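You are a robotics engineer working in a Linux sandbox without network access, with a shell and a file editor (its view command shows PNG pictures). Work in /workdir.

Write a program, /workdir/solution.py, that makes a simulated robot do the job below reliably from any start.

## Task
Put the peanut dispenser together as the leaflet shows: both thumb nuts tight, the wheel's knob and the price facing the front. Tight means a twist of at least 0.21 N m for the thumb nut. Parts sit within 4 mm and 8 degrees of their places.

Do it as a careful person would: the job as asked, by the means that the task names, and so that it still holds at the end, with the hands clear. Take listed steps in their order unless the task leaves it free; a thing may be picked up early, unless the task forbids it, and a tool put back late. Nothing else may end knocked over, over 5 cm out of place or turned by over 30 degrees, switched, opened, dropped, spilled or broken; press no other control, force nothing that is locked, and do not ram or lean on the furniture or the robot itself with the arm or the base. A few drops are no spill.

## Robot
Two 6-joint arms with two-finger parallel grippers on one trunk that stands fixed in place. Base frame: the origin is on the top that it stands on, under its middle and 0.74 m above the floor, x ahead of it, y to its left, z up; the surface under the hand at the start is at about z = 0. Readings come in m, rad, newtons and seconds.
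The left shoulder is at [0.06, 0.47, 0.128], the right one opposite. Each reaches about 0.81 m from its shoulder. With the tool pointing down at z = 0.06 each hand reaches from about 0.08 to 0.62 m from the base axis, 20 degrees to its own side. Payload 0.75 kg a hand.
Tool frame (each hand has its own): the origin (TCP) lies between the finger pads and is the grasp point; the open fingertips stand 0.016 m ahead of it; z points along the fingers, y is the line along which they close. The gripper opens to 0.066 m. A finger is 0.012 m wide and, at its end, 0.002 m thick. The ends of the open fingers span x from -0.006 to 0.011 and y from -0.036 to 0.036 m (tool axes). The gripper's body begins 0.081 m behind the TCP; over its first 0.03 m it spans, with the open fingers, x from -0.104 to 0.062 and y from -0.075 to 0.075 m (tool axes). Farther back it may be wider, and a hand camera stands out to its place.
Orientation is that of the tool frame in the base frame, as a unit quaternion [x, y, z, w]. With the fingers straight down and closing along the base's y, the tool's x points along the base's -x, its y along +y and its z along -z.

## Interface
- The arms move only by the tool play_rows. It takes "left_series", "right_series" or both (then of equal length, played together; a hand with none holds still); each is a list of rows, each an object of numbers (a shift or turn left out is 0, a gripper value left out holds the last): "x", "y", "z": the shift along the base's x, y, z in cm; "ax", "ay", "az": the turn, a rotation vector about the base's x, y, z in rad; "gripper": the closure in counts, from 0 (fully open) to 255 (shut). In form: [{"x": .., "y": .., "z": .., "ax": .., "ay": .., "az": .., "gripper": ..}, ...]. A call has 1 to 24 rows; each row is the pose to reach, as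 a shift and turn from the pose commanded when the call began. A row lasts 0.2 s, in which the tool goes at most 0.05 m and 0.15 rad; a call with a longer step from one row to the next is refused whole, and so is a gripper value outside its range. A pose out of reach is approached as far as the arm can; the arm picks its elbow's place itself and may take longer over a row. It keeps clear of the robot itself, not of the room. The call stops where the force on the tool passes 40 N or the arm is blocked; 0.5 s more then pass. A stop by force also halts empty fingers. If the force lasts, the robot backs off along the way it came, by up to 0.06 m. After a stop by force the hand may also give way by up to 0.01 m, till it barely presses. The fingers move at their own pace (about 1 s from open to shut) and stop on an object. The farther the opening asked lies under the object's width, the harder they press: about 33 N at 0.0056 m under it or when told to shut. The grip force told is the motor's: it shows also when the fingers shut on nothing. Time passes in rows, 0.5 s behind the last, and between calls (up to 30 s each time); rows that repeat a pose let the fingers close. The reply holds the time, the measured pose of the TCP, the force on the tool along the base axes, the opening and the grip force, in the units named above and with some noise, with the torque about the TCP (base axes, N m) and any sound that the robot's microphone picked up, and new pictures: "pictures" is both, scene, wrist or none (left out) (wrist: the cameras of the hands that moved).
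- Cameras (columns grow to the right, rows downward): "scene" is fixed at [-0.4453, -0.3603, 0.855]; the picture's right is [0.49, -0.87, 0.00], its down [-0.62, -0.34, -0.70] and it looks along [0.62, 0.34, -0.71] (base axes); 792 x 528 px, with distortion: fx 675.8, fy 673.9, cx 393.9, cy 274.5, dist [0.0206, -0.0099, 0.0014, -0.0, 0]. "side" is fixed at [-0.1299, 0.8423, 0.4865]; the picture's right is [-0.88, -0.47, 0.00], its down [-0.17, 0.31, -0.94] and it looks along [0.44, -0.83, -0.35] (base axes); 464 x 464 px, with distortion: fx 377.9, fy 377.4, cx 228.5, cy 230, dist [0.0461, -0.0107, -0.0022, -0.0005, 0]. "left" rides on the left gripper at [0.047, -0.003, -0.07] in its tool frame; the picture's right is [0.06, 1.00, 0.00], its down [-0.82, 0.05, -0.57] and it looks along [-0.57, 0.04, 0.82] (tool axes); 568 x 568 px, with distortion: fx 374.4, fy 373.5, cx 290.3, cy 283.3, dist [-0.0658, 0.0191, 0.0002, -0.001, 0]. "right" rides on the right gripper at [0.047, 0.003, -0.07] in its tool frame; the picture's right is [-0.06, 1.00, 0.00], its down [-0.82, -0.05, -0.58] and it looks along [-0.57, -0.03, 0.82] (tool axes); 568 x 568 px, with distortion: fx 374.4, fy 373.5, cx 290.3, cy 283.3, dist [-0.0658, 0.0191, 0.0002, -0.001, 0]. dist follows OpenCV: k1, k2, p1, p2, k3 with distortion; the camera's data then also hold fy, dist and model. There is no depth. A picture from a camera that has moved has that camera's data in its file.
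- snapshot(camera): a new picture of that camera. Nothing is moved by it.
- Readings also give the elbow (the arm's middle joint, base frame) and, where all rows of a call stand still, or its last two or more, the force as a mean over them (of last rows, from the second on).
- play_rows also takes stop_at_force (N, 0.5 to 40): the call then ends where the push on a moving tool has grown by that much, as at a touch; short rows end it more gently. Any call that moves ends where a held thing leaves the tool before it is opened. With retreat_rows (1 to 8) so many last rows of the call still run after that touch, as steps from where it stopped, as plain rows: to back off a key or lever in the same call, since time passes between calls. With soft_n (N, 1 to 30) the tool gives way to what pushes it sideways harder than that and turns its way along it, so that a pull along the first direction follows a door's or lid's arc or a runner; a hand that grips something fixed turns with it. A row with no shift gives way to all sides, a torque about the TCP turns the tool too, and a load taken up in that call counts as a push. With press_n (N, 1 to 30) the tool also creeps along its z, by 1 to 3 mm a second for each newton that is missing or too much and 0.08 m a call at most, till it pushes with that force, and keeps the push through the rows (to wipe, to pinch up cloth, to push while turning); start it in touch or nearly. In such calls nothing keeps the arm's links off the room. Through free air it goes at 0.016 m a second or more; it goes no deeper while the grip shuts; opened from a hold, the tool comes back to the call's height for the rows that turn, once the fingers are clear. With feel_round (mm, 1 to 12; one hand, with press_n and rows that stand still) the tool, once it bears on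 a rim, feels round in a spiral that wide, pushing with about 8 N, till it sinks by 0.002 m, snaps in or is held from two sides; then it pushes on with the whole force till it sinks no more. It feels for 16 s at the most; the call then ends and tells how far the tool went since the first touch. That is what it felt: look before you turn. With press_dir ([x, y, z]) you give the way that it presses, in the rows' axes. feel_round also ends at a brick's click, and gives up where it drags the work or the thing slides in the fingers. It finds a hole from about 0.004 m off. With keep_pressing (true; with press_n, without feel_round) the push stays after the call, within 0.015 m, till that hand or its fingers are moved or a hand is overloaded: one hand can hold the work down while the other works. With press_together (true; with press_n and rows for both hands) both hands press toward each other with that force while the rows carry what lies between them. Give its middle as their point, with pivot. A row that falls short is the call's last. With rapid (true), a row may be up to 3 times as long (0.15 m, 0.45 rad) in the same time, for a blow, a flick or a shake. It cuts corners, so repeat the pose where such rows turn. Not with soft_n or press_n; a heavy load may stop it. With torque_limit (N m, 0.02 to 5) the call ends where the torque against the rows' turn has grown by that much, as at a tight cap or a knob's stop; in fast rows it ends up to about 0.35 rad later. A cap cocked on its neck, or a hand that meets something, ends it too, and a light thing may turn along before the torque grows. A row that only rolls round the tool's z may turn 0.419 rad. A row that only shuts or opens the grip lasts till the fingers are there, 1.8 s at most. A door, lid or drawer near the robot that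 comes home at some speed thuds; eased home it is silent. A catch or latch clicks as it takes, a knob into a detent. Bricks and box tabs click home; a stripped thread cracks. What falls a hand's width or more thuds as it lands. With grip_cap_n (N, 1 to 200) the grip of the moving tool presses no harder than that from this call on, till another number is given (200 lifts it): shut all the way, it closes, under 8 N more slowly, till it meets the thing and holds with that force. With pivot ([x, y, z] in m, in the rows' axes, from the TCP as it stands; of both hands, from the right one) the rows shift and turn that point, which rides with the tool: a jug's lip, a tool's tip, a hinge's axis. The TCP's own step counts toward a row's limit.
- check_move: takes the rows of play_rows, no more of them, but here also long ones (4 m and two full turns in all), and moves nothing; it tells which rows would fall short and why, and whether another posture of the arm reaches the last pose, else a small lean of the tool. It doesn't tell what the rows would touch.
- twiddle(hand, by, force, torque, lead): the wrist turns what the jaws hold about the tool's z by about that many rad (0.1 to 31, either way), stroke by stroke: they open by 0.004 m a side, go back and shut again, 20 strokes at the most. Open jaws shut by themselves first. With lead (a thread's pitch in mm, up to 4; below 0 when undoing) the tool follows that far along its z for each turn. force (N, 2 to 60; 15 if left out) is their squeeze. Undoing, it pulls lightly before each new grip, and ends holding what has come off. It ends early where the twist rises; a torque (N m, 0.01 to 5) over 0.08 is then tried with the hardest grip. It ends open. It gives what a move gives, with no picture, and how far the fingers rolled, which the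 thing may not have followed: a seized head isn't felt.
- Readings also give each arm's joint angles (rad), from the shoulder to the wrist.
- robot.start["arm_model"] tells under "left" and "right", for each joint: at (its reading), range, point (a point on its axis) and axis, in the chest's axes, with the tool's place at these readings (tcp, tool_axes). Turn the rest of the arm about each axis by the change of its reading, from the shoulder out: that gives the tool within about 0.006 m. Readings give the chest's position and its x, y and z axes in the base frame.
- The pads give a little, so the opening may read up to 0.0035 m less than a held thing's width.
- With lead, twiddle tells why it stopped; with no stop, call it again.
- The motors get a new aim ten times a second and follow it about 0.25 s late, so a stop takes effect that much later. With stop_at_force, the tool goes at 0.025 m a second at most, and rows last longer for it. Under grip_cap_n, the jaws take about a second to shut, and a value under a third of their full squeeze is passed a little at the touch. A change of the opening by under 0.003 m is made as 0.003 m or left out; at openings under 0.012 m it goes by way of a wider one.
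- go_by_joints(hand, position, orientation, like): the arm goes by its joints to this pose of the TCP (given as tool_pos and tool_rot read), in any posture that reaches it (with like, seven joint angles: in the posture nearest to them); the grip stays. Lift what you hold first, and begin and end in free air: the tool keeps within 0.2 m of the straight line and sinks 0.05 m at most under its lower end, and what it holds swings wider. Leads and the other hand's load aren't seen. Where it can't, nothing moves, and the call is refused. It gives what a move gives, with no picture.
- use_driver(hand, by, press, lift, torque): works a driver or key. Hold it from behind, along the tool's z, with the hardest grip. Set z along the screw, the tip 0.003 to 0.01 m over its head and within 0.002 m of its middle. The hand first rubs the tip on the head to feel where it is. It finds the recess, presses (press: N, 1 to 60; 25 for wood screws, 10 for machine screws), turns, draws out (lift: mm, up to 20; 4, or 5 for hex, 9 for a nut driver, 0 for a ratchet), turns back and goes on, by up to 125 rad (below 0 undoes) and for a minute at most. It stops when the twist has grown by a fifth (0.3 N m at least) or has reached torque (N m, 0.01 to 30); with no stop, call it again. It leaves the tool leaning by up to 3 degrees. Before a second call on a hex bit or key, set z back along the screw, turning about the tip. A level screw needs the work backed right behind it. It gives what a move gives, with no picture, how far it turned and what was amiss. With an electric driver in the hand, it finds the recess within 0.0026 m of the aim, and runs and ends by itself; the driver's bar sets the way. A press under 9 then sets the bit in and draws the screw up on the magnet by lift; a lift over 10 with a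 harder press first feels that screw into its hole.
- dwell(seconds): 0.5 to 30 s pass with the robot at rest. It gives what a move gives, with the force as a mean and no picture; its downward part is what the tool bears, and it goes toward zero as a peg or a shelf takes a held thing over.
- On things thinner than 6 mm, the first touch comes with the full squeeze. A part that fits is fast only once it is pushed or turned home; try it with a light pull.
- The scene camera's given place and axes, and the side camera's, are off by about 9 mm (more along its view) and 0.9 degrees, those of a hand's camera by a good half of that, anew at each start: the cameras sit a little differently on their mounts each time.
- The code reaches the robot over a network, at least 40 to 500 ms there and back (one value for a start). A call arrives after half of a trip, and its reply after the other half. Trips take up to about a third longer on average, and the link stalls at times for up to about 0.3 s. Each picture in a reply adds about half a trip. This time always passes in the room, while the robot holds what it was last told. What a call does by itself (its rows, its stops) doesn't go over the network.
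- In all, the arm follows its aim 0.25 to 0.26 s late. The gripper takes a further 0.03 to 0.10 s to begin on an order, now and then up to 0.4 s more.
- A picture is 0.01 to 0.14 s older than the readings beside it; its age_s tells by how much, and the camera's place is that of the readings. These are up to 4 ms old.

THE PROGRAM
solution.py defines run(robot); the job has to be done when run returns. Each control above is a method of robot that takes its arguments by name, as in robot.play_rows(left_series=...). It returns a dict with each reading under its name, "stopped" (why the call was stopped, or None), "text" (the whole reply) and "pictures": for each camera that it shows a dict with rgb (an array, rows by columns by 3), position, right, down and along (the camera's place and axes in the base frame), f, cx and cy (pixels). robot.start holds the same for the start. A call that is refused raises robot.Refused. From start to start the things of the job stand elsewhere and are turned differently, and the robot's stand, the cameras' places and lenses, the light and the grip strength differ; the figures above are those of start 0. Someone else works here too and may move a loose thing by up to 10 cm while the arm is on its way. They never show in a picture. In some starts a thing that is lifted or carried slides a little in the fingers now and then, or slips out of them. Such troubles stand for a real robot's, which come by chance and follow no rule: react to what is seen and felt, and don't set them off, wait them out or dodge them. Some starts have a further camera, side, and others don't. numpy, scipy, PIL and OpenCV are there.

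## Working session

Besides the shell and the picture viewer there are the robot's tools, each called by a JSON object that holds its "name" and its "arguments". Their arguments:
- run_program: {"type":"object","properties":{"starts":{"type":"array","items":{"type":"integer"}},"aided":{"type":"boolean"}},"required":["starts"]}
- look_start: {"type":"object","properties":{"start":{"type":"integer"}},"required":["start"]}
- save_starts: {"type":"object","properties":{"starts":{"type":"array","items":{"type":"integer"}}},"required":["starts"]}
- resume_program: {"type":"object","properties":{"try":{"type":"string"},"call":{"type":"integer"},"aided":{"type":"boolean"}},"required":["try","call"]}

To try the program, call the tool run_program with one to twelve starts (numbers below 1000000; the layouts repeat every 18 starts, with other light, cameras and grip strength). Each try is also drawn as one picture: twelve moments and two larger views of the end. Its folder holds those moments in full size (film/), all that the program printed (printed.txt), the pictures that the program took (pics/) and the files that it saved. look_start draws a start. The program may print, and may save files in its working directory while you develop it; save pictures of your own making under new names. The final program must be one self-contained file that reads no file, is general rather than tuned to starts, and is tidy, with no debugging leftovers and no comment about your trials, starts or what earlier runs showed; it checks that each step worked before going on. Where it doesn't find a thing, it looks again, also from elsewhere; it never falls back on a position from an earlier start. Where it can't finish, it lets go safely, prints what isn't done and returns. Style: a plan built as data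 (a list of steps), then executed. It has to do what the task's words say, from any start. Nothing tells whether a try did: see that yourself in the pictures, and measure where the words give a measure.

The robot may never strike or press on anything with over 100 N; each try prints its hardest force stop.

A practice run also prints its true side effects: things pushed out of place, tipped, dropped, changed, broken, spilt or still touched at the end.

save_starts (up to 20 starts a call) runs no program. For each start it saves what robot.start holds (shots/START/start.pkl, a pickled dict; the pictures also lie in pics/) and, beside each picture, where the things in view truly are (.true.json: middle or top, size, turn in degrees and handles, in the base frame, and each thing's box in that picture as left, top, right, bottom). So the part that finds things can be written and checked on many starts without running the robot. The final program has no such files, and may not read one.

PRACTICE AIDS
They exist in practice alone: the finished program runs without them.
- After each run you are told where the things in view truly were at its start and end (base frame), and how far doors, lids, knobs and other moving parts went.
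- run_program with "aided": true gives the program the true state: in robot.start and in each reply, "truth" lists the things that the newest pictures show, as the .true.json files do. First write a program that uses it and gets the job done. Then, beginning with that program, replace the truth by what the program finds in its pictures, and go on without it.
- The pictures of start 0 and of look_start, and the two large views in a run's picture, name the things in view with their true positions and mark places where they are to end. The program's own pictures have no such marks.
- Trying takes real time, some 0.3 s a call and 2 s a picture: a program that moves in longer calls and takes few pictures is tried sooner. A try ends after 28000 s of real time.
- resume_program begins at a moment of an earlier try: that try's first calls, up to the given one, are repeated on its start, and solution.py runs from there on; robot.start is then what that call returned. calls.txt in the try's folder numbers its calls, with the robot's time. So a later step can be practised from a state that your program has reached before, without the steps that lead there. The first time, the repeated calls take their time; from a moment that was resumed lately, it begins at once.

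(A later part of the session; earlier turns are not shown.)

```bash
cd /workdir && cat src/30_vision.py src/60_world.py
```

```text
# ---------------------------------------------------------------- pictures and edge fitting

class Picture:
    """A picture of a hand camera, with its lens and the joint angles that it was taken at."""

    def __init__(self, data, arm):
        self.rgb, self.arm, self.joints = data["rgb"], arm, arm.joints
        self.call = data.get("call")  #dev
        self.focal, self.centre = np.array([data["f"], data["fy"]]), np.array([data["cx"], data["cy"]])
        self.dist = np.array(data["dist"], float)
        axes = Rotation.from_matrix(np.c_[data["right"], data["down"], data["along"]]).as_matrix()
        self.stated = pose(np.array(data["position"]) * 1000, axes)
        self.tone = np.sqrt(self.rgb.astype(np.float32) + 10) * 16
        self.size = np.array(self.rgb.shape[1::-1])
        self.blocked = np.zeros(self.rgb.shape[:2], np.uint8)
        self.masks = None

    @property
    def frame(self):
        """The camera's pose in the base frame, by the arm's present calibration."""
        return self.arm.tool(self.joints) @ self.arm.mount

    @cached_property
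    def yellowness(self):
        red, green, blue = np.log(self.rgb + np.float32(8)).transpose(2, 0, 1)
        return np.clip((np.minimum(red, green + 0.2) - blue - 0.55) / 0.3, 0, 1)

    def project(self, points):
        """Pixels of points that are given in the camera's frame."""
        xy = points[..., :2] / np.maximum(points[..., 2:], 1)
        r2, k = np.minimum((xy * xy).sum(-1, keepdims=True), 2.0), self.dist
        bent = xy * (1 + k[0] * r2 + k[1] * r2 * r2) + 2 * k[[2, 3]] * xy[..., :1] * xy[..., 1:]
        return (bent + k[[3, 2]] * (r2 + 2 * xy * xy)) * self.focal + self.centre

    def rays(self, pixels):
        """Directions in the camera's frame in which the pixels look."""
        lens = np.array([[self.focal[0], 0, self.centre[0]], [0, self.focal[1], self.centre[1]], [0, 0, 1]])
        xy = cv2.undistortPoints(np.array(pixels, float).reshape(-1, 1, 2), lens, self.dist).reshape(-1, 2)
        return np.c_[xy, np.ones(len(xy))]

    def cover(self, mask, corners, margin=4):
        """Marks in the mask what a convex body, given in the camera's frame, covers."""
        def in_view(points):
            return norm(points[:, :2], axis=1) < 1.4 * points[:, 2]

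        if not in_view(corners).all():
            a, b = np.triu_indices(len(corners), 1)
            corners = np.concatenate([corners[a] + (corners[b] - corners[a]) * s for s in np.linspace(0, 1, 25)])
            corners = corners[in_view(corners)]
        if len(corners):
            hull = cv2.convexHull(self.project(corners).round().astype(np.int32))
            cv2.fillConvexPoly(mask, hull, 1)
            cv2.polylines(mask, [hull], True, 1, 2 * margin + 1)

    def shows(self, pixels):
        index = np.clip(pixels, 0, self.size - 1).astype(int)
        within = ((pixels > 3) & (pixels < self.size - 4)).all(-1)
        return within & (self.blocked[index[..., 1], index[..., 0]] == 0)

    def steps(self, pixels, normals, reach, count, yellow):
        """Along each normal, the offsets and the strengths of the strongest steps in colour."""
        def sample(image, along=0, across=0):
            shifted = spots + (along * normals + across * normals[:, ::-1] * (1, -1))[:, None]
            return cv2.remap(image, shifted.astype(np.float32), None, cv2.INTER_LINEAR, borderMode=cv2.BORDER_REPLICATE)

        offsets = np.arange(-reach - 1.5, reach + 1.6, 0.5)
        spots = pixels[:, None] + offsets[:, None] * normals[:, None]
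        tones = sum(sample(self.tone, across=k) for k in range(-2, 3)) / 5
        slope = norm(tones[:, 4:] - tones[:, :-4] + tones[:, 3:-1] - tones[:, 1:-3], axis=2) / 3
        before, here, after = slope[:, :-2], slope[:, 1:-1], slope[:, 2:]
        strength = ((here >= before) & (here > after) & self.shows(spots[:, 3:-3])) * here ** 2 / (here ** 2 + 25)
        if yellow:
            strength *= abs(sample(self.yellowness, 3) - sample(self.yellowness, -3))[:, 3:-3]
        exact = offsets[3:-3] + 0.25 * (before - after) / np.minimum(before - 2 * here + after, -1e-6)
        best = np.argsort(-strength, axis=1)[:, :count]
        return np.take_along_axis(exact, best, 1), np.take_along_axis(strength, best, 1)


class Group:
    """Shapes at fixed poses to each other, fitted as one."""

    yellow = False

    def __init__(self, members):
        self.members = members

    def edges(self, eye):
        found = []
        for shape, frame in self.members:
            points, tangents = shape.edges(apply(inv(frame), eye))
            points, tangents = apply(frame, points), tangents @ frame[:3, :3].T
            others = [member for member in self.members if member[1] is not frame]
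            seen = ~hidden(points, eye, others, -0.8)
            found.append(np.c_[points, tangents][seen])
        found = np.concatenate(found)
        return found[:, :3], found[:, 3:]


def hidden(points, eye, screens, margin):
    result = np.zeros(len(points), bool)
    for shape, frame in screens:
        result |= shape.hides(apply(inv(frame), points), apply(inv(frame), eye), margin)
    return result


def outline(picture, shape, frame, screens=(), most=900):
    """A shape's visible edge points with their pixels and normals; poses are in the camera's frame."""
    points, tangents = shape.edges(inv(frame)[:3, 3])
    placed = apply(frame, points)
    pixels = picture.project(placed)
    ways = picture.project(placed + tangents @ frame[:3, :3].T) - pixels
    lengths = norm(ways, axis=1)
    index = np.flatnonzero(picture.shows(pixels) & (placed[:, 2] > 15) & (lengths * placed[:, 2] > 0.3 * picture.focal[0]))
    index = index[~hidden(placed[index], np.zeros(3), screens, 0.8)]
    index = index[::1 + len(index) // most]
    return points[index], pixels[index], ways[index, ::-1] * (-1, 1) / lengths[index, None]


@dataclass
class Fit:
    frame: np.ndarray
    doubt: np.ndarray
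    score: float = 0.0
    count: int = 0


def fit(picture, shape, guess, doubt, screens=()):
    """Moves a shape from a guessed pose in the camera's frame till its edges lie on the picture's.

    Many starts are drawn from the guess's covariance `doubt`, and the best one is polished. The
    score is the share of the visible edge points that meet a clear step in colour.
    """
    frame, prior = guess, np.linalg.inv(doubt)
    for width, starts, most in ((1.0, 64, 260), (0.1, 32, 320), (0.0, 1, 900)):
        points, pixels, normals = outline(picture, shape, frame, screens, most)
        if len(points) < 12:
            return Fit(guess, doubt)
        placed = apply(frame, points)
        pull = np.c_[normals, -(normals * placed[:, :2]).sum(1) / placed[:, 2]] * picture.focal[0] / placed[:, 2:]
        pull = pull @ frame[:3, :3]
        slopes = np.c_[pull, np.cross(points, pull)]
        squares = (slopes[:, :, None] * slopes[:, None]).reshape(-1, 36)
        scatter = np.sqrt(((slopes @ doubt) * slopes).sum(1).mean() * width)
        reach = int(np.clip(2.5 * scatter, 4, 50))
        offsets, strengths = picture.steps(pixels, normals, reach, 6 if width else 3, shape.yellow)
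        moves = RANDOM.multivariate_normal(np.zeros(6), doubt * width, starts, check_valid="ignore")
        moves[0] = 0
        moved = untwist(inv(guess) @ frame)
        for blur in np.geomspace(max(1.2, 0.4 * scatter), 0.8, 10):
            misses = offsets - (moves @ slopes.T)[..., None]
            votes = strengths * np.exp(-0.5 * (misses / blur) ** 2)
            total = votes.sum(2)
            weights = total / (total + 0.15) * min(1, 150 / len(points)) / blur ** 2
            certainty = (weights @ squares).reshape(-1, 6, 6) + prior
            drive = (weights * (votes * misses).sum(2) / (total + 1e-9)) @ slopes - (moves + moved) @ prior
            moves = moves + np.linalg.solve(certainty, drive[..., None])[..., 0]
        scores = votes.max(2).mean(1)
        best = np.argmax(scores - 0.004 * (((moves + moved) @ prior) * (moves + moved)).sum(1))
        frame = frame @ twist(moves[best])
    return Fit(frame, np.linalg.inv(certainty[best]), float(scores[best]), len(points))


def fit_fingers(picture, guess, opening):
    """Finds the tool frame in a hand camera's frame from the dark outline of the open fingers."""
    fingers = Fingers(opening)
    points, pixels, normals = outline(picture, fingers, guess)
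    cores = picture.project(apply(guess, np.sign(points[:, 1:2]) * (0, opening / 2 + 8, 0) + (5, 0, -10)))
    inward = normals * np.sign(((cores - pixels) * normals).sum(1))[:, None]
    dark = (cv2.GaussianBlur(picture.rgb.max(2), (0, 0), 1) < 75).astype(np.float32)
    shifts = box(np.arange(-18, 18.1, 1.5), np.arange(-18, 18.1, 1.5), np.arange(-18, 18.1, 2))
    spots = picture.project(apply(guess, points[::2]) + shifts[:, None])
    contrast = sum(np.sign(k) * cv2.remap(dark, (spots + k * inward[::2]).astype(np.float32), None, cv2.INTER_LINEAR)
                   for k in (-9, -4, 4, 9))
    guess = pose(shifts[contrast.mean(1).argmax()]) @ guess
    return fit(picture, fingers, guess, spread(2, 0.5))


# ---------------------------------------------------------------- the bench and the ways across it

STEADY_ELBOW = 1.45
TAKING, PARTING = 26, 12
HOVER, FAR = 65, 40
AXLE = box([0], (-28, 28), [17.2])


@dataclass(eq=False)
class Thing:
    kind: str
    frame: np.ndarray

    @property
    def shape(self):
        return SHAPES[self.kind]

    @property
    def cloud(self):
        return apply(self.frame, self.shape.cloud)


@dataclass
class Grasp:
    """How an arm holds a part at some place. `grip` is the tool's pose in the part's frame."""
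    arm: Arm
    hold: Hold
    tilt: float
    grip: np.ndarray
    cost: float


@lru_cache(maxsize=None)
def grips(kind):
    """Each hold, heading and tilt in which the hand's body clears the part, with the tool's pose in its frame."""
    found = []
    for hold in HOLDS[kind]:
        body = hand_spheres(hold.width)[FINGERS:]
        for bearing, tilt in product(hold.headings, hold.tilts):
            grip = flat(*hold.point, bearing * DEG) @ DOWN @ turn(y=tilt * DEG) @ pose(-PINCH)
            if (SHAPES[kind].distance(apply(grip, body[:, :3])) - body[:, 3]).min() > 4.5:
                found.append((hold, bearing, tilt, grip))
    return found


def approach(frame, grip):
    """The direction from which the hand comes: from above, or along its fingers if the part has tipped over."""
    return UP if lean(frame) < 0.45 else -(frame @ grip)[:3, 2]


def misfit(thing, seat):
    """How far the thing's middle is beside its place in the seat, and how far any of it is too high."""
    local, shape = inv(seat) @ thing.frame, thing.shape
    marks = AXLE if thing.kind == "wheel" else shape.cloud
    return norm((apply(local, shape.middle) - shape.middle)[:2]), (apply(local, marks) - marks)[:, 2].max()


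def best_pair(picks, places):
    """The cost of the best way from one place to another, and its grasps at both ends."""
    pairs = [(picks[sort].cost + places[sort].cost, picks[sort], places[sort]) for sort in picks if sort in places]
    return min(pairs, key=lambda pair: pair[0], default=(np.inf, None, None))


class Bench:
    """Where the things are, and which poses and ways keep clear of them."""

    def __init__(self, arms):
        self.arms = arms
        self.things = [Thing("mast", pose())]
        self.things += [Thing(kind, flat(*arm.shoulder[:2])) for arm in arms for kind in ("arm base", "arm's berth")]

    def gaps(self, spheres, ignore=(), table=True):
        """How far each sphere is from the table and the things on it, up to FAR."""
        shape, spheres = spheres.shape[:-1], spheres.reshape(-1, 4)
        least = np.minimum(FAR, spheres[:, 2] - spheres[:, 3] if table else np.full(len(spheres), np.inf))
        for thing in self.things:
            if thing not in ignore:
                local = apply(inv(thing.frame), spheres[:, :3])
                near = norm(local - local.clip(thing.shape.low, thing.shape.high), axis=1) - spheres[:, 3] < least
                if near.any():
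                    least[near] = np.minimum(least[near], thing.shape.distance(local[near]) - spheres[near, 3])
        return least.reshape(shape)

    def room(self, arm, frames, opening, load=None):
        """The least gap that the arm and its load leave at each of these tool poses."""
        spheres = np.array([arm.spheres(frame, opening) for frame in frames])
        if load is not None:
            carried = np.array([apply(frame, load.cloud) for frame in frames])
            spheres = np.concatenate([spheres, np.pad(carried, ((0, 0), (0, 0), (0, 1)), constant_values=5)], axis=1)
        return self.gaps(spheres).min(1)

    def clearance(self, arm, frame, opening, way=UP, ignore=()):
        """The least gaps that the fingertips and the rest of the arm leave on their way to this tool pose."""
        gaps = self.gaps(np.array([arm.spheres(pose(way * z) @ frame, opening) for z in (0, 20, 40, HOVER)]), ignore)
        return gaps[:, :TIPS].min(), gaps[:, TIPS:].min()

    def route(self, arm, goal):
        """Joint angles that lead the arm to the joint angles `goal` on a short way that keeps well clear of all."""
        def room(joints):
            return self.room(arm, [arm.tool(q) for q in joints], arm.opening, arm.load)

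        def length(steps):
            return norm(steps * (450, 450, 350, 150, 200, 60), axis=-1)

        def cost(a, b):
            joints = np.linspace(a, b, 2 + int(length(b - a) / 15))
            gaps = room(joints)
            least = np.min([gap - 2 + 0.1 * length(joints - end) for end, gap in ends], axis=0).clip(max=5)
            return np.inf if (gaps < least).any() else length(b - a) * (1 + np.mean((4 - gaps / 8).clip(0) ** 3))

        def detours(q, guesses):
            frame = arm.tool(q)
            inward = (arm.shoulder - frame[:3, 3]) * (1, 1, 0)
            shifts = [inward / norm(inward) * back + UP * up for back in (0, 70, 180) for up in (0, 30, 70, 130, 240)]
            shifts += [-frame[:3, 2] * back for back in (40, 100)]
            shifted = [arm.joints_for(pose(s) @ frame) for s in shifts[1:] if arm.ease(pose(s) @ frame) > 0]
            swung = [q - SHOULDER * lift for lift in (0.12, 0.3, 0.55)]
            swung += list(RANDOM.normal(q - SHOULDER * 0.3, 0.2, (guesses, 6)))
            legs = [(cost(q, aim), aim) for aim in [q] + shifted + list(np.clip(swung, LOWEST, HIGHEST))]
            return [leg for leg in legs if leg[0] < np.inf]

        ends = list(zip((arm.joints, goal), room([arm.joints, goal])))
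        for guesses in (0, 50) if ends[1][1] > 0 else ():
            pairs = product(detours(arm.joints, guesses), detours(goal, guesses))
            best, way = np.inf, None
            for bound, a, b in sorted(((p + q + length(b - a), a, b) for (p, a), (q, b) in pairs), key=lambda w: w[0]):
                if bound >= best:
                    break
                total = bound - length(b - a) + cost(a, b)
                if total < best:
                    best, way = total, [a, b, goal]
            if way:
                dbg("   route", best, ends[0][1], ends[1][1], min(room(np.linspace(a, b, 20)).min() for a, b in zip([arm.joints] + way, way)))  #dev
                return way
        raise Trouble(f"the {arm.side} arm has no clear way")

    def travel(self, arm, goal):
        """Takes the arm to the joint angles, after the other one has got out of the way."""
        for other in self.arms:
            if other is not arm:
                self.park(other)
        self.go(arm, goal)

    def park(self, arm):
        if not arm.parked:
            self.go(arm, PARKED)

    def go(self, arm, goal):
        arm.trim = pose()
        way = [arm.joints] + self.route(arm, goal)
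        for before, aim in zip(way, way[1:]):
            if norm(aim - before) > 1e-3:
                arm.sweep(aim)

    def withdraw(self, arm, heights=(10, 25, HOVER)):
        """Lifts the hand straight up from its work, as far as the arm can and as there is room overhead."""
        def room(frame):
            return self.gaps(arm.spheres(frame, arm.opening)[TIPS:]).min()

        for frame in [raised(arm.tool(), height) for height in heights]:
            if arm.ease(frame) > -0.03 and room(frame) > min(4, room(arm.tool()) - 1):
                arm.glide(frame, PINCH)

    def widen(self, arm):
        """Opens the fingers as far as there is room."""
        openings = np.arange(OPEN, arm.opening + 2, -5)
        if len(openings):
            arm.grip(max(openings, key=lambda opening: min(6, *self.room(arm, [arm.tool()], opening))))

    def viewpoints(self, arm, spot, distance, slant=0, side=0):
        """Joint angles at which the camera sees the spot past the fingers, best first.

        The line of sight should lean by `slant` degrees, and run `side` degrees off the arm's own way.
        """
        outward = np.arctan2(*(spot - arm.shoulder)[1::-1])
        sight = arm.stated_mount[:3, 3] + distance * np.array([-np.sin(22 * DEG), 0, np.cos(22 * DEG)])
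        choices = sorted(product(range(-165, 166, 15), range(-20, 61, 5)),
                         key=lambda c: abs(c[0] - side) + 3 * abs(c[1] - slant))
        for bearing, leaning in choices:
            frame = flat(*spot, outward + bearing * DEG) @ DOWN @ turn(y=(22 - leaning) * DEG) @ pose(-sight)
            if arm.ease(frame) > 0.03 and self.room(arm, [frame], OPEN)[0] > 25:
                yield arm.joints_for(frame)

    def grasps(self, thing, frame, lift=HOVER, spare=TAKING, care=0.4, sorts=None, ignore=()):
        """The best grasp of each sort on the thing at this pose; those of one sort differ only by its symmetry.

        The fingers open `spare` wider than the thing. A stretched arm is unsteady, which counts by `care`.
        """
        found = {}
        for arm, (hold, bearing, tilt, grip) in product(self.arms, grips(thing.kind)):
            sort, tool = (arm, hold, tilt, bearing % (360 // SYMMETRY.get(thing.kind, 1))), frame @ grip
            slant, way = lean(tool @ DOWN) / DEG, approach(frame, grip)
            if slant > 62 or sorts is not None and sort not in sorts:
                continue
            ease = min(arm.ease(pose(shift) @ tool) for shift in (0 * UP, lift * UP, lift * way))
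            if ease <= 0:
                continue
            stretch = max(0, STEADY_ELBOW - arm.joints_for(raised(tool, lift / 3))[2])
            cost = hold.cost + slant / 80 + 4 * max(0, 0.15 - ease) + care * stretch * (1 + 2 * stretch)
            if sort not in found or cost < found[sort].cost:
                tips, rest = self.clearance(arm, tool, hold.width + spare, way, [thing, *ignore])
                cost += max(0, 1 - tips / 7) + max(0, 1.5 - rest / 12) ** 2
                if tips > 0.5 and rest > 3 and (sort not in found or cost < found[sort].cost):
                    found[sort] = Grasp(arm, hold, tilt, grip, cost)
        return found

    def free_places(self, kind, near, ignore=()):
        """Poses in which a thing of this kind could stand clear of all others, those next to `near` first."""
        size = norm(SHAPES[kind].cloud[:, :2], axis=1).max()
        spots = sorted(box(range(80, 441, 30), range(-330, 331, 30), [0]), key=lambda spot: norm((spot - near)[:2]))
        yaws = np.arange(0, 360 / SYMMETRY.get(kind, 1), 45) * DEG
        for spot in spots:
            if self.gaps(np.array([[*spot[:2], z, size] for z in (0, 50, 100)]), ignore, table=False).min() > 15:
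                yield from (flat(*spot, yaw) for yaw in yaws)

    def stopover(self, thing, picks, places):
        """The best free place to put the thing down on its way: the whole cost, the first two grasps, the pose."""
        best, ideal = (np.inf, None, None, None), sum(min(g.cost for g in end.values()) for end in (picks, places))
        sorts = {sort for end in (picks, places) for sort in sorted(end, key=lambda s: end[s].cost)[:12]}
        for frame in islice(self.free_places(thing.kind, (140, 0, 0), [thing]), 240):
            there = self.grasps(thing, frame, sorts=sorts)
            cost, pick, put = best_pair(picks, there)
            cost += best_pair(there, places)[0]
            if cost < best[0]:
                best = cost, pick, put, frame
            if cost < ideal + 0.8:
                break
        return best

    def way_to(self, thing, loose):
        """Which of the loose things keeps the hand off this one, and a grasp and a free place to move it by."""
        for other in sorted(loose, key=lambda other: norm((other.frame - thing.frame)[:2, 3]))[1:4]:
            if self.grasps(thing, thing.frame, ignore=[other]):
                picks = self.grasps(other, other.frame)
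                places = (frame for frame in self.free_places(other.kind, other.frame[:3, 3], [other])
                          if norm((frame - thing.frame)[:2, 3]) > 170)
                for frame in islice(places, 120 if picks else 0):
                    cost, pick, put = best_pair(picks, self.grasps(other, frame, sorts=picks))
                    if cost < 2 * min(grasp.cost for grasp in picks.values()) + 0.6:
                        return other, pick, put, frame
        raise Trouble(f"no hand can get at the {thing.kind}")
```

```bash
cd /workdir && cat src/65_finder.py src/70_calibration.py
```

```text
# ---------------------------------------------------------------- finding things

# How each kind shows from above: as patches of colour, each a box in the thing's own frame.
PATCHES = {
    "foot": [("green", box((-100, 100), (-70, 70), (0, 14)))],
    "board": [("brown", box((-100, 100), (-62, 62), (0, 6)))],
    "bridge": [("black", box((-85, 85), (-17, 17), (0, 8)))],
    "plate": [("yellow", box((-30, 30), (-4, 4), (0, 36)))],
    "case": [("brown", box((-100, 100), (-24, 24), (0, 131)))],
    "leaflet": [("not wood", box((-210, 210), (-92, 92), (0, 10))), ("dark", box((75, 175), (-85, -57), (0, 45)))],
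    "lid": [("red or dark", box((-61, 61), (-29, 29), (7, 11)))],
    "housing": [("red or dark", box((-28, 28), (-28, 28), (0, 48)))],
    "dish": [("pale", box((-50, 50), (-29, 29), (0, 18)))],
    "spout": [("pale", box((-28, 28), (-28, 28), (10, 42)))],
    "hopper": [("not wood", box((-60, 60), (-28, 28), (40, 90)))],
    "wheel": [("not wood", box((-17, 17), (-48, 24), (10, 24))), ("black", box((-13, 13), (-50, -37), (10, 24)))],
    "cup": [("not wood", box((-20, 20), (-20, 20), (0, 40)))],
    "nut": [("yellow", box((-13, 13), (-13, 13), (0, 15)))],
}
LOOKALIKE_TURN = {"foot": 180, "board": 180, "housing": 90}
RESTING_HEIGHT = {"bridge": 18, "plate": 9}
CELL = 4
GRID = np.stack(np.meshgrid(np.arange(-100, 800, CELL), np.arange(-700, 700, CELL), [0.0]), -1)[:, :, 0]


def colours(picture):
    """Masks of the colours that things have, judged against the wood of the table."""
    red, light, blue = np.log(cv2.GaussianBlur(picture.rgb, (0, 0), 1) + np.float32(4)).transpose(2, 0, 1)
    red, blue = red - light, blue - light
    wood = (abs(red - blue - 0.5) < 0.27) & (light > 4.5) & (picture.blocked == 0)
    red, blue, light = (value - np.median(value[wood]) if wood.any() else value for value in (red, blue, light))
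    yellow = blue + 0.9 * red < -0.22
    wood = (blue - red < 0.12) & (light > -0.6) & ~yellow
    return {"wood": wood, "not wood": ~wood, "yellow": yellow, "dark": light < -0.7,
            "green": (red < -0.27) & (light < -0.3),
            "brown": (light < -0.5) & (red > -0.2) | (red - blue > 0.3),
            "black": (light < -0.7) & (abs(red + 0.1) < 0.17),
            "red or dark": (red > 0.55) | (light < -0.8) & (red > -0.2),
            "pale": (blue - red > 0.12) & (red > -0.27) & (light > -1)}


def chart(colour, height, pictures, known):
    """A map from above of where the pictures show the colour at this height: 1 if all do, 0 if none does."""
    hits, seen = 0.027, 0.05
    for picture in pictures:
        to_camera, covered = inv(picture.frame), picture.blocked.copy()
        for thing in known:
            for solid in thing.shape.solids:
                picture.cover(covered, apply(to_camera @ thing.frame, solid))
        local = apply(to_camera, GRID + (0, 0, height))
        pixels = picture.project(local).astype(np.float32)
        weight = cv2.remap(1 - covered, pixels, None, cv2.INTER_NEAREST) * (400 / norm(local, axis=2)) ** 2
        picture.masks = picture.masks or colours(picture)
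        hits = hits + weight * cv2.remap(picture.masks[colour].view(np.uint8), pixels, None, cv2.INTER_NEAREST)
        seen = seen + weight
    return ((hits / seen) ** 2).astype(np.float32)


def pattern(corners):
    """A filter that answers to a patch with these corners and a clear rim round it."""
    half = int(abs(corners[:, :2]).max() / CELL) + 5
    patch = np.zeros((2 * half + 1, 2 * half + 1), np.uint8)
    cv2.fillConvexPoly(patch, cv2.convexHull(((corners[:, :2] / CELL + half) * 16).astype(np.int32)), 1, shift=4)
    rim = cv2.dilate(patch, np.ones((7, 7), np.uint8)) - patch
    return (patch / patch.sum() - rim / rim.sum()).astype(np.float32)


def candidates(kind, rest, pictures, known, count=4):
    """Places on the table where the kind's patches match best, when it lies in the pose `rest`."""
    period = 2 * np.pi / SYMMETRY.get(kind, 1) if lean(rest) < 0.1 else 2 * np.pi
    angles = np.arange(0, period, min(0.2, 18 / norm(SHAPES[kind].high - SHAPES[kind].low)))
    scores = 0
    for colour, corners in PATCHES[kind]:
        seen = chart(colour, apply(rest, corners)[:, 2].max() - 1, pictures, known)
        scores += np.array([cv2.filter2D(seen, -1, pattern(apply(flat(yaw=angle) @ rest, corners)))
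                            for angle in angles]) / len(PATCHES[kind])
    wood = cv2.erode((chart("wood", 0, pictures, []) > 0.6).view(np.uint8), np.ones((5, 5), np.uint8))
    table = cv2.fillConvexPoly(np.zeros_like(wood), cv2.convexHull(cv2.findNonZero(wood)), 1) if wood.any() else 0
    best = scores.max(0) * np.where(table, 1, 0.7)
    for _ in range(count):
        row, column = np.unravel_index(best.argmax(), best.shape)
        yield float(best[row, column]), flat(*GRID[row, column], angles[scores[:, row, column].argmax()])
        best[norm(GRID - GRID[row, column], axis=2) < 35] = -1


def sight(picture, shape, frame, doubt, known=()):
    """Fits a shape near a pose in the base frame; the result is in the base frame too."""
    camera = picture.frame
    screens = [(thing.shape, inv(camera) @ thing.frame) for thing in known if norm((thing.frame - frame)[:2, 3]) < 350]
    found = fit(picture, shape, inv(camera) @ frame, doubt, screens)
    found.frame = camera @ found.frame
    return found


def sight_widely(picture, shape, frame, doubts, known=()):
    """Fits within the first doubt; a fit within a later, wider one counts only if it is clearly better.

    A wide fit is made twice, since the ends of a long thing only show once its sides are found.
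    """
    best = sight(picture, shape, frame, doubts[0], known)
    for doubt in doubts[1:]:
        guess = frame
        for _ in range(2):
            if best.score < 0.88:
                seen = sight(picture, shape, sight(picture, shape, guess, doubt, known).frame, doubts[0], known)
                guess, best = seen.frame, seen if seen.score > best.score + 0.07 else best
    return best


def best_views(pictures, shape, frame):
    """The pictures that show most of the shape at this pose, best first."""
    def worth(picture):
        local = apply(inv(picture.frame) @ frame, shape.cloud)
        return picture.shows(picture.project(local)).mean() ** 2 * 400 / norm(local.mean(0))
    return sorted((picture for picture in pictures if worth(picture) > 0.15), key=worth, reverse=True)


def search(kind, pictures, known, rest=None, shift=(4, 4, 1.5), degrees=(0.5, 0.5, 5)):
    """The best place for a thing of this kind, with how well its colour and its edges speak for it."""
    rest = flat(z=RESTING_HEIGHT.get(kind, 0)) if rest is None else rest
    shape, doubt, top, place = SHAPES[kind], spread(shift, degrees, inv(rest)), 0, None
    for match, guess in candidates(kind, rest, pictures, known):
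        views = best_views(pictures, shape, guess @ rest)[:3]
        for angle in {0, LOOKALIKE_TURN.get(kind, 0)} if views and match > max(0.15, top - 0.35) else ():
            fits = [sight(view, shape, guess @ flat(yaw=angle * DEG) @ rest, doubt, known) for view in views]
            score = (match + 2 * np.mean([f.score for f in fits])) / 3
            dbg("   candidate", kind, match, guess[:2, 3], [round(f.score, 2) for f in fits])  #dev
            if score > top:
                middle = min(fits, key=lambda f: sum(norm((f.frame - g.frame)[:3, 3]) for g in fits) - f.score)
                top, place = score, level(middle.frame @ inv(rest)) @ rest
    return top, place


# ---------------------------------------------------------------- calibration

class Calibration:
    """Learns the errors of both arms, and the place of the foot, from all the looks at the foot."""

    def __init__(self, arms, foot):
        self.arms, self.foot, self.views = arms, foot, []
        self.sigma = np.r_[CALIBRATION_SIGMA, CALIBRATION_SIGMA, 60, 60, 0.3]
        self.first = np.r_[arms[0].errors, arms[1].errors, foot.frame[:2, 3], heading(foot.frame)]
        self.state = np.zeros(len(self.sigma))
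        self.doubt = np.eye(len(self.sigma))

    def unpack(self, state):
        values = self.first + state * self.sigma
        return dict(zip(self.arms, values[:-3].reshape(2, -1))), flat(values[-3], values[-2], 0, values[-1])

    def expect(self, picture, state):
        """The foot's pose in the picture's camera frame."""
        errors, foot = self.unpack(state)
        return inv(picture.arm.tool(picture.joints, errors[picture.arm]) @ picture.arm.mount) @ foot

    def slopes(self, picture):
        back = inv(self.expect(picture, self.state))
        units = np.eye(len(self.state)) * 0.01
        return np.array([untwist(back @ self.expect(picture, self.state + unit)) for unit in units]).T / 0.01

    def add(self, picture, guess=None):
        """Fits the foot in the picture and learns from it. Tells whether it was seen well."""
        slopes = self.slopes(picture)
        if guess is None:
            guess, doubt = self.expect(picture, self.state), slopes @ self.doubt @ slopes.T * 2 + spread(1, 0.3)
        else:
            doubt = spread(4, 1.5)
        found = fit(picture, self.foot.shape, guess, doubt)
        dbg("foot view", picture.arm.side, found.score, found.count, mmdeg(inv(guess) @ found.frame))  #dev
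        if found.score < 0.5 or found.count < 300:
            return False
        self.views.append((picture, found.frame, np.linalg.inv(found.doubt + spread(0.3, 0.12)), slopes))
        for _ in range(4):
            certainty, drive = np.eye(len(self.state)), -self.state
            for view, seen, weight, slopes in self.views:
                miss = untwist(inv(self.expect(view, self.state)) @ seen)
                weight = weight / np.sqrt(1 + miss @ weight @ miss / 20)
                certainty, drive = certainty + slopes.T @ weight @ slopes, drive + slopes.T @ weight @ miss
            self.doubt = np.linalg.inv(certainty)
            self.state = self.state + self.doubt @ drive
        errors, self.foot.frame = self.unpack(self.state)
        for arm in self.arms:
            arm.errors = errors[arm]
        return True
```

```bash
cd /workdir && cat src/80_job.py
```

```text
# ---------------------------------------------------------------- the job

OVERVIEWS = {"left": [(110, 210), (290, 210), (460, 210), (290, 0)],
             "right": [(110, 0), (290, 0), (460, -20), (440, -220), (110, -210), (320, -420)]}
FURTHER_OVERVIEWS = {"left": [(250, 400), (460, 0), (110, 0)], "right": [(290, -210), (110, -420), (480, -440)]}
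FOOT_VIEWS = [(25, -75), (45, 0), (25, 75), (0, 165), (5, 0)]
INVENTORY = ["board", "bridge", "plate", "case", "leaflet", "lid", "housing", "dish", "spout", "hopper", "wheel",
             "cup", "nut", "nut"]
IN_THE_FINGERS = [((1.5, 0.4, 1.5), 0.6), ((5, 0.4, 5), (0.6, 10, 0.6))]
SEEN, FOUND = 0.32, 0.45
KEEP_OUTS = ("unseen", "arm's berth")
PITCH, ROLL_FRICTION = 1.25, 0.06
PATIENCE = 6


class Gate:
    """An opening on a part's way down: where it may be, given the offsets from the aim at which the part stuck."""

    OFFSETS = box(np.linspace(-2.5, 2.5, 21), np.linspace(-2.5, 2.5, 21), [0])

    def __init__(self, height, play):
        self.height, self.play = height, play
        self.odds = np.exp(-norm(self.OFFSETS, axis=1) / 0.45)

    def chance(self, offset, blur):
        return (0.5 + 0.5 * np.tanh((self.play - abs(self.OFFSETS - offset)[:, :2]) / blur)).prod(1)

    def missed(self, offset):
        self.odds *= 1 - 0.85 * self.chance(offset, 0.3)

    def best_offset(self):
        return max(self.OFFSETS, key=lambda offset: self.odds @ self.chance(offset, 0.5))


class Job:
    """The assembly. Parts are `loose`, in a hand, or `built` in; a step is `done` once its check has passed."""

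    def __init__(self, robot):
        self.arms = [Arm(robot, side) for side in ("left", "right")]
        self.bench = Bench(self.arms)
        self.foot = None
        self.loose, self.built, self.done = [], {}, set()
        self.last_seen = {}

    @property
    def pending(self):
        return [step for step in PLAN if step.name not in self.done]

    def others(self, *things):
        return [thing for thing in self.bench.things if thing not in things and thing.kind not in KEEP_OUTS]

    # Getting to know the bench

    def view(self, arm, spot, distance, slant=0, side=0):
        """A list with a picture of the spot, or an empty one if the arm cannot get a view of it."""
        for joints in self.bench.viewpoints(arm, np.array(spot, float), distance, slant, side):
            self.bench.travel(arm, joints)
            arm.grip(OPEN)
            return [arm.look()]
        return []

    def overviews(self, spots, ceiling=HIGH):
        with self.bench.wary(ceiling):
            return [picture for arm in self.arms for x, y in spots[arm.side] for picture in self.view(arm, (x, y, 0), 440)]

    def find_foot(self, pictures):
        """Starts the calibration from the overviews, in which each arm is still some degrees off."""
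        calibration = None
        for arm in self.arms:
            own = [picture for picture in pictures if picture.arm is arm]
            for picture in sorted(own, key=lambda p: -(colours(p)["green"] & (p.blocked == 0)).sum()):
                score, frame = search("foot", [picture], [], None, (8, 8, 15), (3, 3, 4))
                if score > 0.5:
                    calibration = calibration or Calibration(self.arms, Thing("foot", frame))
                    seen = sight(picture, SHAPES["foot"], frame, spread((8, 8, 15), (3, 3, 4)))
                    if calibration.add(picture, inv(picture.frame) @ seen.frame):
                        break
            else:
                return None
            for other in best_views(own, SHAPES["foot"], calibration.foot.frame):
                if other is not picture:
                    calibration.add(other)
        return calibration

    def calibrate(self):
        """Finds the foot and calibrates both arms on it. Gives the overviews, or nothing if the foot was lost."""
        pictures, calibration = [], None
        for spots in (OVERVIEWS, FURTHER_OVERVIEWS):
            if calibration is None:
                pictures += self.overviews(spots)
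                calibration = self.find_foot(pictures)
        if calibration is None:
            return []
        self.foot = self.built["foot"] = calibration.foot
        score, frame = search("leaflet", pictures, self.others())
        nearby = [self.foot] + [Thing("leaflet", frame)] * (score > FOUND)
        self.bench.things += nearby
        with self.bench.wary(LOW if score > FOUND else HIGH):
            seen = [calibration.add(picture) for arm in self.arms[::-1] for slant, side in FOOT_VIEWS
                    for picture in self.view(arm, self.foot.frame[:3, 3] + 20 * UP, 250, slant, side)]
        dbg("foot", self.foot.frame[:2, 3], heading(self.foot.frame) / DEG, sum(seen), "errors", calibration.state)  #dev
        self.bench.things = [thing for thing in self.bench.things if thing not in nearby]
        return pictures if sum(seen) >= 0.7 * len(seen) else []

    def spot(self, kind, pictures, rests):
        """The best score for a thing of this kind in any of these resting poses, and its pose."""
        known = [thing for thing in self.others() if thing.kind != "board" or kind not in RESTING_HEIGHT]
        score, frame = max((search(kind, pictures, known, rest) for rest in rests), key=lambda found: found[0])
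        dbg("found", kind, score, None if frame is None else np.r_[frame[:3, 3], heading(frame) / DEG, lean(frame) / DEG])  #dev
        return score, frame

    def add(self, kind, frame, pictures):
        thing = Thing(kind, frame)
        self.bench.things.append(thing)
        if kind in HOLDS:
            self.loose.append(thing)
        if kind == "plate":
            self.face_price_forward(thing, pictures)

    def survey(self):
        """Calibrates the arms and finds everything on the table."""
        for arm in self.arms:
            arm.play([np.r_[arm.joints[0], PARKED[1:]], PARKED], 0.8, closure=0)
            arm.anchor(PARKED)
        pictures = self.calibrate() or self.calibrate() or self.calibrate()
        if not pictures:
            raise Trouble("the dispenser's foot is not to be seen")
        self.bench.things.append(self.foot)
        missing = list(INVENTORY)
        for spots in (None, FURTHER_OVERVIEWS):
            if spots and missing:
                pictures += self.overviews(spots)
            for kind in list(missing):
                score, frame = self.spot(kind, pictures, rests(kind)[:1])
                if score > FOUND:
                    self.add(kind, frame, pictures)
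                    missing.remove(kind)

    @staticmethod
    def face_price_forward(plate, pictures):
        """Turns the plate's model so that its -y face is the printed one."""
        contrast = {-1: [], 1: []}
        for picture, side in product(pictures, BOTH):
            to_camera = inv(picture.frame) @ plate.frame
            eye = inv(to_camera)[:3, 3]
            pixels = picture.project(apply(to_camera, box(np.arange(-22, 23), [3 * side], np.arange(14, 36))))
            if side * eye[1] > 0.3 * norm(eye) and picture.shows(pixels).all():
                greens = picture.rgb[(*pixels.round().astype(int).T[::-1], 1)]
                contrast[side].append(np.percentile(greens, 8) / np.percentile(greens, 80))
        dbg("plate", contrast)  #dev
        front, back = (np.median(contrast[side] or 0.75) for side in BOTH)
        if back < front:
            plate.frame = plate.frame @ flat(yaw=np.pi)

    # Keeping track

    def seat(self, step):
        """Where the step's part belongs, given where its host stands."""
        host_seat = next((flat(*other.seat) for other in PLAN if other.name == step.host), pose())
        return self.built[step.host].frame @ inv(host_seat) @ flat(*step.seat)

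    def track(self, picture, spot, doubted=()):
        """Follows the dispenser, which slides easily, and trims the arm to agree with the picture at the spot.

        The `doubted` things only count as hiding what is behind them.
        """
        foot, trimmed = self.foot.frame, not np.array_equal(picture.arm.trim, pose())
        group = Group([(thing.shape, inv(foot) @ thing.frame) for thing in self.built.values() if thing not in doubted])
        drift = spread(*((0.4, 0.1) if trimmed else (1.2, 0.3)), inv(foot) @ pose(spot))
        doubts = [drift + spread((shift, shift, 0), (0, 0, degrees)) for shift, degrees in ((0.6, 0.2), (5, 2), (14, 6))]
        seen = sight_widely(picture, group, foot, doubts, [*doubted, *self.loose], enough=0.6)
        change = seen.frame @ inv(foot)
        dbg("   track", seen.score, seen.count, mmdeg(pose(-spot) @ change @ pose(spot)))  #dev
        if seen.count < 100:
            return
        if seen.score < SEEN:
            raise Astray("the dispenser is not where it was")
        slide = flat(*apply(change, spot)[:2], 0, heading(change)) @ flat(*-spot[:2])
        self.shift(slide)
        picture.arm.trim = slide @ inv(change) @ picture.arm.trim

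    def shift(self, slide):
        for thing in self.built.values():
            thing.frame = slide @ thing.frame

    def watch(self, arm, thing):
        """Brings a loose thing's pose up to date from where the hand is."""
        picture, upright = arm.look(), pose(axes=thing.frame[:3, :3].T)
        doubts = [spread((shift, shift, 1.5), (0.5, 0.5, shift), upright) for shift in (3, 10)]
        seen = sight_widely(picture, thing.shape, thing.frame, doubts, self.others(thing))
        note("take", picture, [(thing.kind, seen.frame)], seen.score, mmdeg(inv(thing.frame) @ seen.frame))  #dev
        if seen.score < SEEN:
            self.lose(thing)
            raise Trouble(f"the {thing.kind} is not where it was")
        thing.frame = seen.frame

    def watch_load(self, picture):
        """Brings the held part's pose in the fingers up to date. Tells whether it was seen."""
        arm, load = picture.arm, picture.arm.load
        doubts = [spread(*doubt, inv(load.frame) @ pose(PINCH)) for doubt in IN_THE_FINGERS]
        for swing in (0, -30, 30):
            guess = arm.tool() @ pose(PINCH) @ turn(y=swing * DEG) @ pose(-PINCH) @ arm.grasped
            seen = sight_widely(picture, load.shape, guess, doubts)
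            dbg("   in hand", seen.score, seen.count, mmdeg(pose(-PINCH) @ inv(arm.tool()) @ seen.frame @ inv(load.frame) @ pose(PINCH)))  #dev
            if seen.score > SEEN + abs(swing) / 400:
                load.frame = inv(arm.tool()) @ seen.frame
                slip = untwist(inv(arm.grasped) @ load.frame)
                if norm(slip[:3]) > 2 or norm(slip[3:]) > 1.5 * DEG:
                    arm.grasped = load.frame
                return True
        return False

    def lose(self, thing):
        for things in (self.bench.things, self.loose):
            if thing in things:
                things.remove(thing)
        self.last_seen[thing.kind] = thing.frame[:3, 3] * (1, 1, 0)

    def views_round(self, spot):
        arm = min(self.arms, key=lambda arm: norm(arm.shoulder - spot))
        with self.bench.wary(LOW):
            return [picture for side in (0, 90, -90) for picture in self.view(arm, spot * (1, 1, 0), 380, 5, side)]

    def seek(self, kind):
        """Looks for a part that has gone, first round its last place and then all over the table."""
        for arm in self.arms:
            self.bench.park(arm)
        spot = self.last_seen.get(kind, self.foot.frame[:3, 3])
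        pictures = self.views_round(spot)
        for spots, needed in ((None, FOUND + 0.1), (OVERVIEWS, FOUND + 0.05), (FURTHER_OVERVIEWS, FOUND)):
            pictures += self.overviews(spots, LOW) if spots else []
            score, frame = self.spot(kind, pictures, rests(kind))
            if score > FOUND - 0.1 and norm((frame[:3, 3] - spot)[:2]) > 130:
                spot = frame[:3, 3]
                pictures += self.views_round(spot)
                score, frame = self.spot(kind, pictures, rests(kind))
            if score > needed:
                return self.add(kind, frame, pictures)
        raise Trouble(f"the {kind} is not to be seen")

    def seek_dispenser(self):
        """Finds the dispenser again after it has been moved."""
        known = self.others(*self.built.values())
        score, frame = search("foot", self.overviews(OVERVIEWS), known)
        if score < FOUND:
            raise Astray("the dispenser is not to be seen")
        self.shift(frame @ inv(self.foot.frame))

    # Taking and leaving

    def fetch(self, step):
        """Takes the step's part so that it can go to its seat. Gives the arm, and its trim at the seat if known.

        If need be, a part that is in the way is moved first, or this one is put down once on its way.
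        """
        for legs_left in (3, 2, 1, 0):
            if not any(thing.kind == step.kind for thing in self.loose):
                self.seek(step.kind)
            options = [option for thing in self.loose if thing.kind == step.kind
                       for option in self.bench.moves(thing, step, self.seat(step), legs_left > 0)]
            cost, thing, pick, place, stopover = min(options, key=lambda option: option[0])
            if cost == np.inf:
                thing, pick, place, stopover = self.bench.way_to(thing, self.loose)
            dbg("FETCH", step.name, thing.kind, pick.arm.side, "tilt", pick.tilt, [float(round(o[0], 2)) for o in options], None if stopover is None else stopover[:2, 3])  #dev
            trim = self.rehearse(step, place) if step.blind and stopover is None else pose()
            self.take(thing, pick, place)
            if stopover is None:
                return pick.arm, trim
            self.set_down(pick.arm, stopover)
        raise Trouble(f"no arm can take the {step.kind} to its place")

    def rehearse(self, step, grasp):
        """Sights the seat with the empty hand, from the very pose in which it will bring the part."""
        self.bench.travel(grasp.arm, grasp.arm.joints_for(raised(self.seat(step) @ grasp.grip, step.depth + 8)))
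        self.watch_seat(grasp.arm.look(), step)
        return grasp.arm.trim

    def take(self, thing, grasp, wanted):
        """Picks the thing up. A symmetric one then counts as held in the `wanted` grasp, which looks the same."""
        def goal(back=0):
            return pose(way * back) @ thing.frame @ grasp.grip

        arm, way, opening = grasp.arm, approach(thing.frame, grasp.grip), grasp.hold.width + TAKING
        arm.grip(min(opening, arm.opening))
        self.bench.travel(arm, arm.joints_for(goal(HOVER)))
        arm.grip(opening)
        clear = min(HOVER, ((thing.cloud - apply(goal(), PINCH)) @ way).max() + 9)
        for _ in range(2):
            self.watch(arm, thing)
            if self.bench.clearance(arm, goal(), opening, way, [thing])[1] < 0:
                raise Trouble(f"the {thing.kind} lies too close to something for this grasp")
            arm.poise(goal(clear), PINCH, 0.8, 3, tries=8)
        if arm.lower(goal(4), PINCH, way, stride=6) > 3:
            raise Trouble(f"the fingers do not get round the {thing.kind}")
        arm.poise(goal(), PINCH, 0.6, 3, tries=6)
        arm.lower(goal(), PINCH, swing=True)
        offset = (inv(arm.tool()) @ goal())[:3, 3] * (1, 0, 1)
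        arm.grip(0)
        dbg("gripped", arm.opening, arm.reply[arm.side + "_grip_force"], offset)  #dev
        if not arm.holds(grasp.hold.width):
            raise Trouble(f"the fingers missed the {thing.kind}")
        self.lose(thing)
        arm.hold, arm.grasped = grasp.hold, pose(offset) @ inv(wanted.grip)
        arm.load = Thing(thing.kind, arm.grasped)
        self.bench.withdraw(arm, (12, 45))

    def release(self, arm):
        """Opens the fingers, draws the hand off and gives the part that it has left."""
        arm.relax()
        thing = carried(arm)
        arm.grip(arm.hold.width + PARTING)
        arm.load = None
        self.bench.things.append(thing)
        self.bench.withdraw(arm)
        self.bench.widen(arm)
        return thing

    def set_down(self, arm, frame):
        self.bench.travel(arm, arm.joints_for(raised(frame @ inv(arm.load.frame), 35)))
        self.watch_load(arm.look())
        goal, point = frame @ inv(arm.load.frame), arm.load.frame[:3, 3]
        arm.poise(raised(goal, 6), point, 2, 3, tries=4)
        arm.lower(raised(goal, -3), point)
        thing = self.release(arm)
        thing.frame = level(thing.frame)
        self.loose.append(thing)
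        self.watch(arm, thing)

    def clear_hands(self):
        """After a mishap: notes what has slipped out, lifts the hands clear and puts down what they still hold."""
        for arm in self.arms:
            if not arm.parked:
                arm.relax()
            if arm.load and not arm.holds(arm.hold.width):
                self.note_drop(carried(arm))
                arm.load = None
            if not arm.load:
                self.bench.widen(arm)
            if self.bench.room(arm, [arm.tool()], arm.opening, arm.load)[0] < 15:
                self.bench.withdraw(arm, (10, 25, 45))
            if arm.load:
                self.set_down(arm, self.bench.resting_place(arm))

    def note_drop(self, thing):
        """A part that slipped out over its seat may have fallen into it, which the next review will tell."""
        step = self.pending[0]
        if step.kind == thing.kind and norm((thing.frame - self.seat(step))[:2, 3]) < 25:
            thing.frame = raised(self.seat(step), step.perch)
            self.bench.things.append(thing)
            self.built[step.name] = thing
        else:
            self.lose(thing)

    # Putting in

    def watch_seat(self, picture, step, screens=()):
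        """Brings the dispenser's pose up to date, and that of the part which has the step's seat."""
        self.track(picture, self.seat(step)[:3, 3] + step.gates[-1][0] * UP, screens)
        host = self.built[step.host]
        if host is not self.foot:
            seen = sight(picture, host.shape, host.frame, spread((0.5, 0.5, 0.1), (0.05, 0.05, 0.4)),
                         self.others(host) + list(screens))
            dbg("   host", seen.score, seen.count, mmdeg(inv(host.frame) @ seen.frame))  #dev
            if seen.score > 0.55 and seen.count > 100:
                host.frame = host.frame @ level(inv(host.frame) @ seen.frame)
        note("aim", picture, [(t.kind, t.frame) for t in list(screens) + list(self.built.values())[::-1]])  #dev

    def aim(self, arm, step):
        """Looks at the held part and the dispenser. Gives the seat, and the part's origin in the tool frame."""
        picture = arm.look()
        if not self.watch_load(picture):
            raise Trouble(f"the {step.kind} is not to be seen in the fingers")
        self.watch_seat(picture, step, [carried(arm)])
        dbg("   at", mmdeg(inv(self.seat(step)) @ arm.tool() @ arm.load.frame))  #dev
        tips, rest = self.bench.clearance(arm, self.seat(step) @ inv(arm.load.frame), arm.opening)
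        if tips < -2 or rest < 0:
            raise Trouble(f"the {step.kind} has shifted too far in the fingers")
        return self.seat(step), arm.load.frame[:3, 3]

    def insert(self, step, arm, trim):
        """Lowers the held part through the step's gates. Where it lands on a rim, it is lifted and tried again."""
        def goal(height, offset=(0, 0, 0)):
            return seat @ pose(offset) @ flat(z=height) @ inv(arm.load.frame)

        seat, span = self.seat(step), max(20, arm.load.shape.high[0])
        gates = [Gate(*gate) for gate in step.gates]
        self.bench.travel(arm, arm.joints_for(goal(step.depth + 25)))
        arm.trim = trim
        seat, point = self.aim(arm, step)
        arm.poise(goal(step.depth + 2), point, 0.8, 4, span, tries=8)
        for _ in range(24):
            gate, offset = gates[0], gates[0].best_offset()
            seat, point = self.aim(arm, step)
            arm.poise(goal(gate.height, offset), point, min(0.8, gate.play / 2), 3, span, tries=14)
            left = arm.lower(goal(gate.height - 3.5, offset), point, swing=True, leeway=gate.play + 0.8)
            reached = apply(inv(seat) @ arm.tool(), point)
            dbg("ATTEMPT", step.name, offset[:2], reached, left, "q2", arm.joints[2])  #dev
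            if left < 1.5 and len(gates) > 1:
                gates.pop(0)
                arm.lower(goal(gates[0].height + 4), point)
                continue
            if left < 1.5:
                left = arm.lower(goal(-6 if step.blind else step.perch - 0.7, offset), point)
                if step.blind and left < 1:
                    raise Trouble(f"nothing bears the {step.kind} where its seat should be")
                seat, point = self.aim(arm, step)
                if misfit(carried(arm), seat)[1] < max(2, gate.height - 2.5):
                    return
            gate.missed(reached)
        raise Trouble(f"the {step.kind} does not go in")

    # Checking

    def sits_right(self, picture, step):
        """Whether the picture shows the step's part in its seat: True or False, or None if it cannot tell.

        A part that shows at all gets its pose brought up to date; one that does not is marked as gone.
        """
        thing, seat = self.built[step.name], self.seat(step)
        perch = np.clip((thing.frame - seat)[2, 3], 0, step.perch)
        doubts = [spread((1, 1, 1.5 + perch), 0.7), spread(3, 3), spread(6, 7)]
        seen = sight_widely(picture, thing.shape, raised(seat, perch), doubts, self.others(thing), enough=0.65)
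        aside, high = misfit(Thing(thing.kind, seen.frame), seat)
        note("placed", picture, [(thing.kind, seen.frame)], seen.score, seen.count, aside, high, mmdeg(inv(seat) @ seen.frame))  #dev
        return seen, aside < 3.6 and high < (step.depth - 1.5 if step.torque else 2.5)

    def inspect(self, steps, pictures):
        """Goes through the pictures till each step's part has shown in its seat, or bears one that has.

        A part that shows elsewhere counts as loose again, and one that does not show where it should as lost.
        """
        doubted, sightings = list(steps), {}
        for picture in pictures:
            self.track(picture, self.seat(steps[-1])[:3, 3], [self.built[step.name] for step in doubted])
            for step in list(doubted):
                seen, right = self.sight_in_seat(picture, step)
                if seen.count > 50 and seen.score > sightings.get(step, Fit(None, None)).score:
                    sightings[step] = seen
                if seen.count > 50 and seen.score > SEEN and right:
                    self.settle(step, seen.frame)
                    doubted.remove(step)
            for step in steps[::-1]:
                if step not in doubted:
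                    doubted = [other for other in doubted if other.name != step.host]
            if not doubted:
                return
        amiss = [step for step in doubted if step in sightings]
        for step in amiss:
            self.take_out(step, sightings[step])
        if amiss:
            raise Trouble("not in its seat: the " + ", the ".join(step.name for step in amiss))
```

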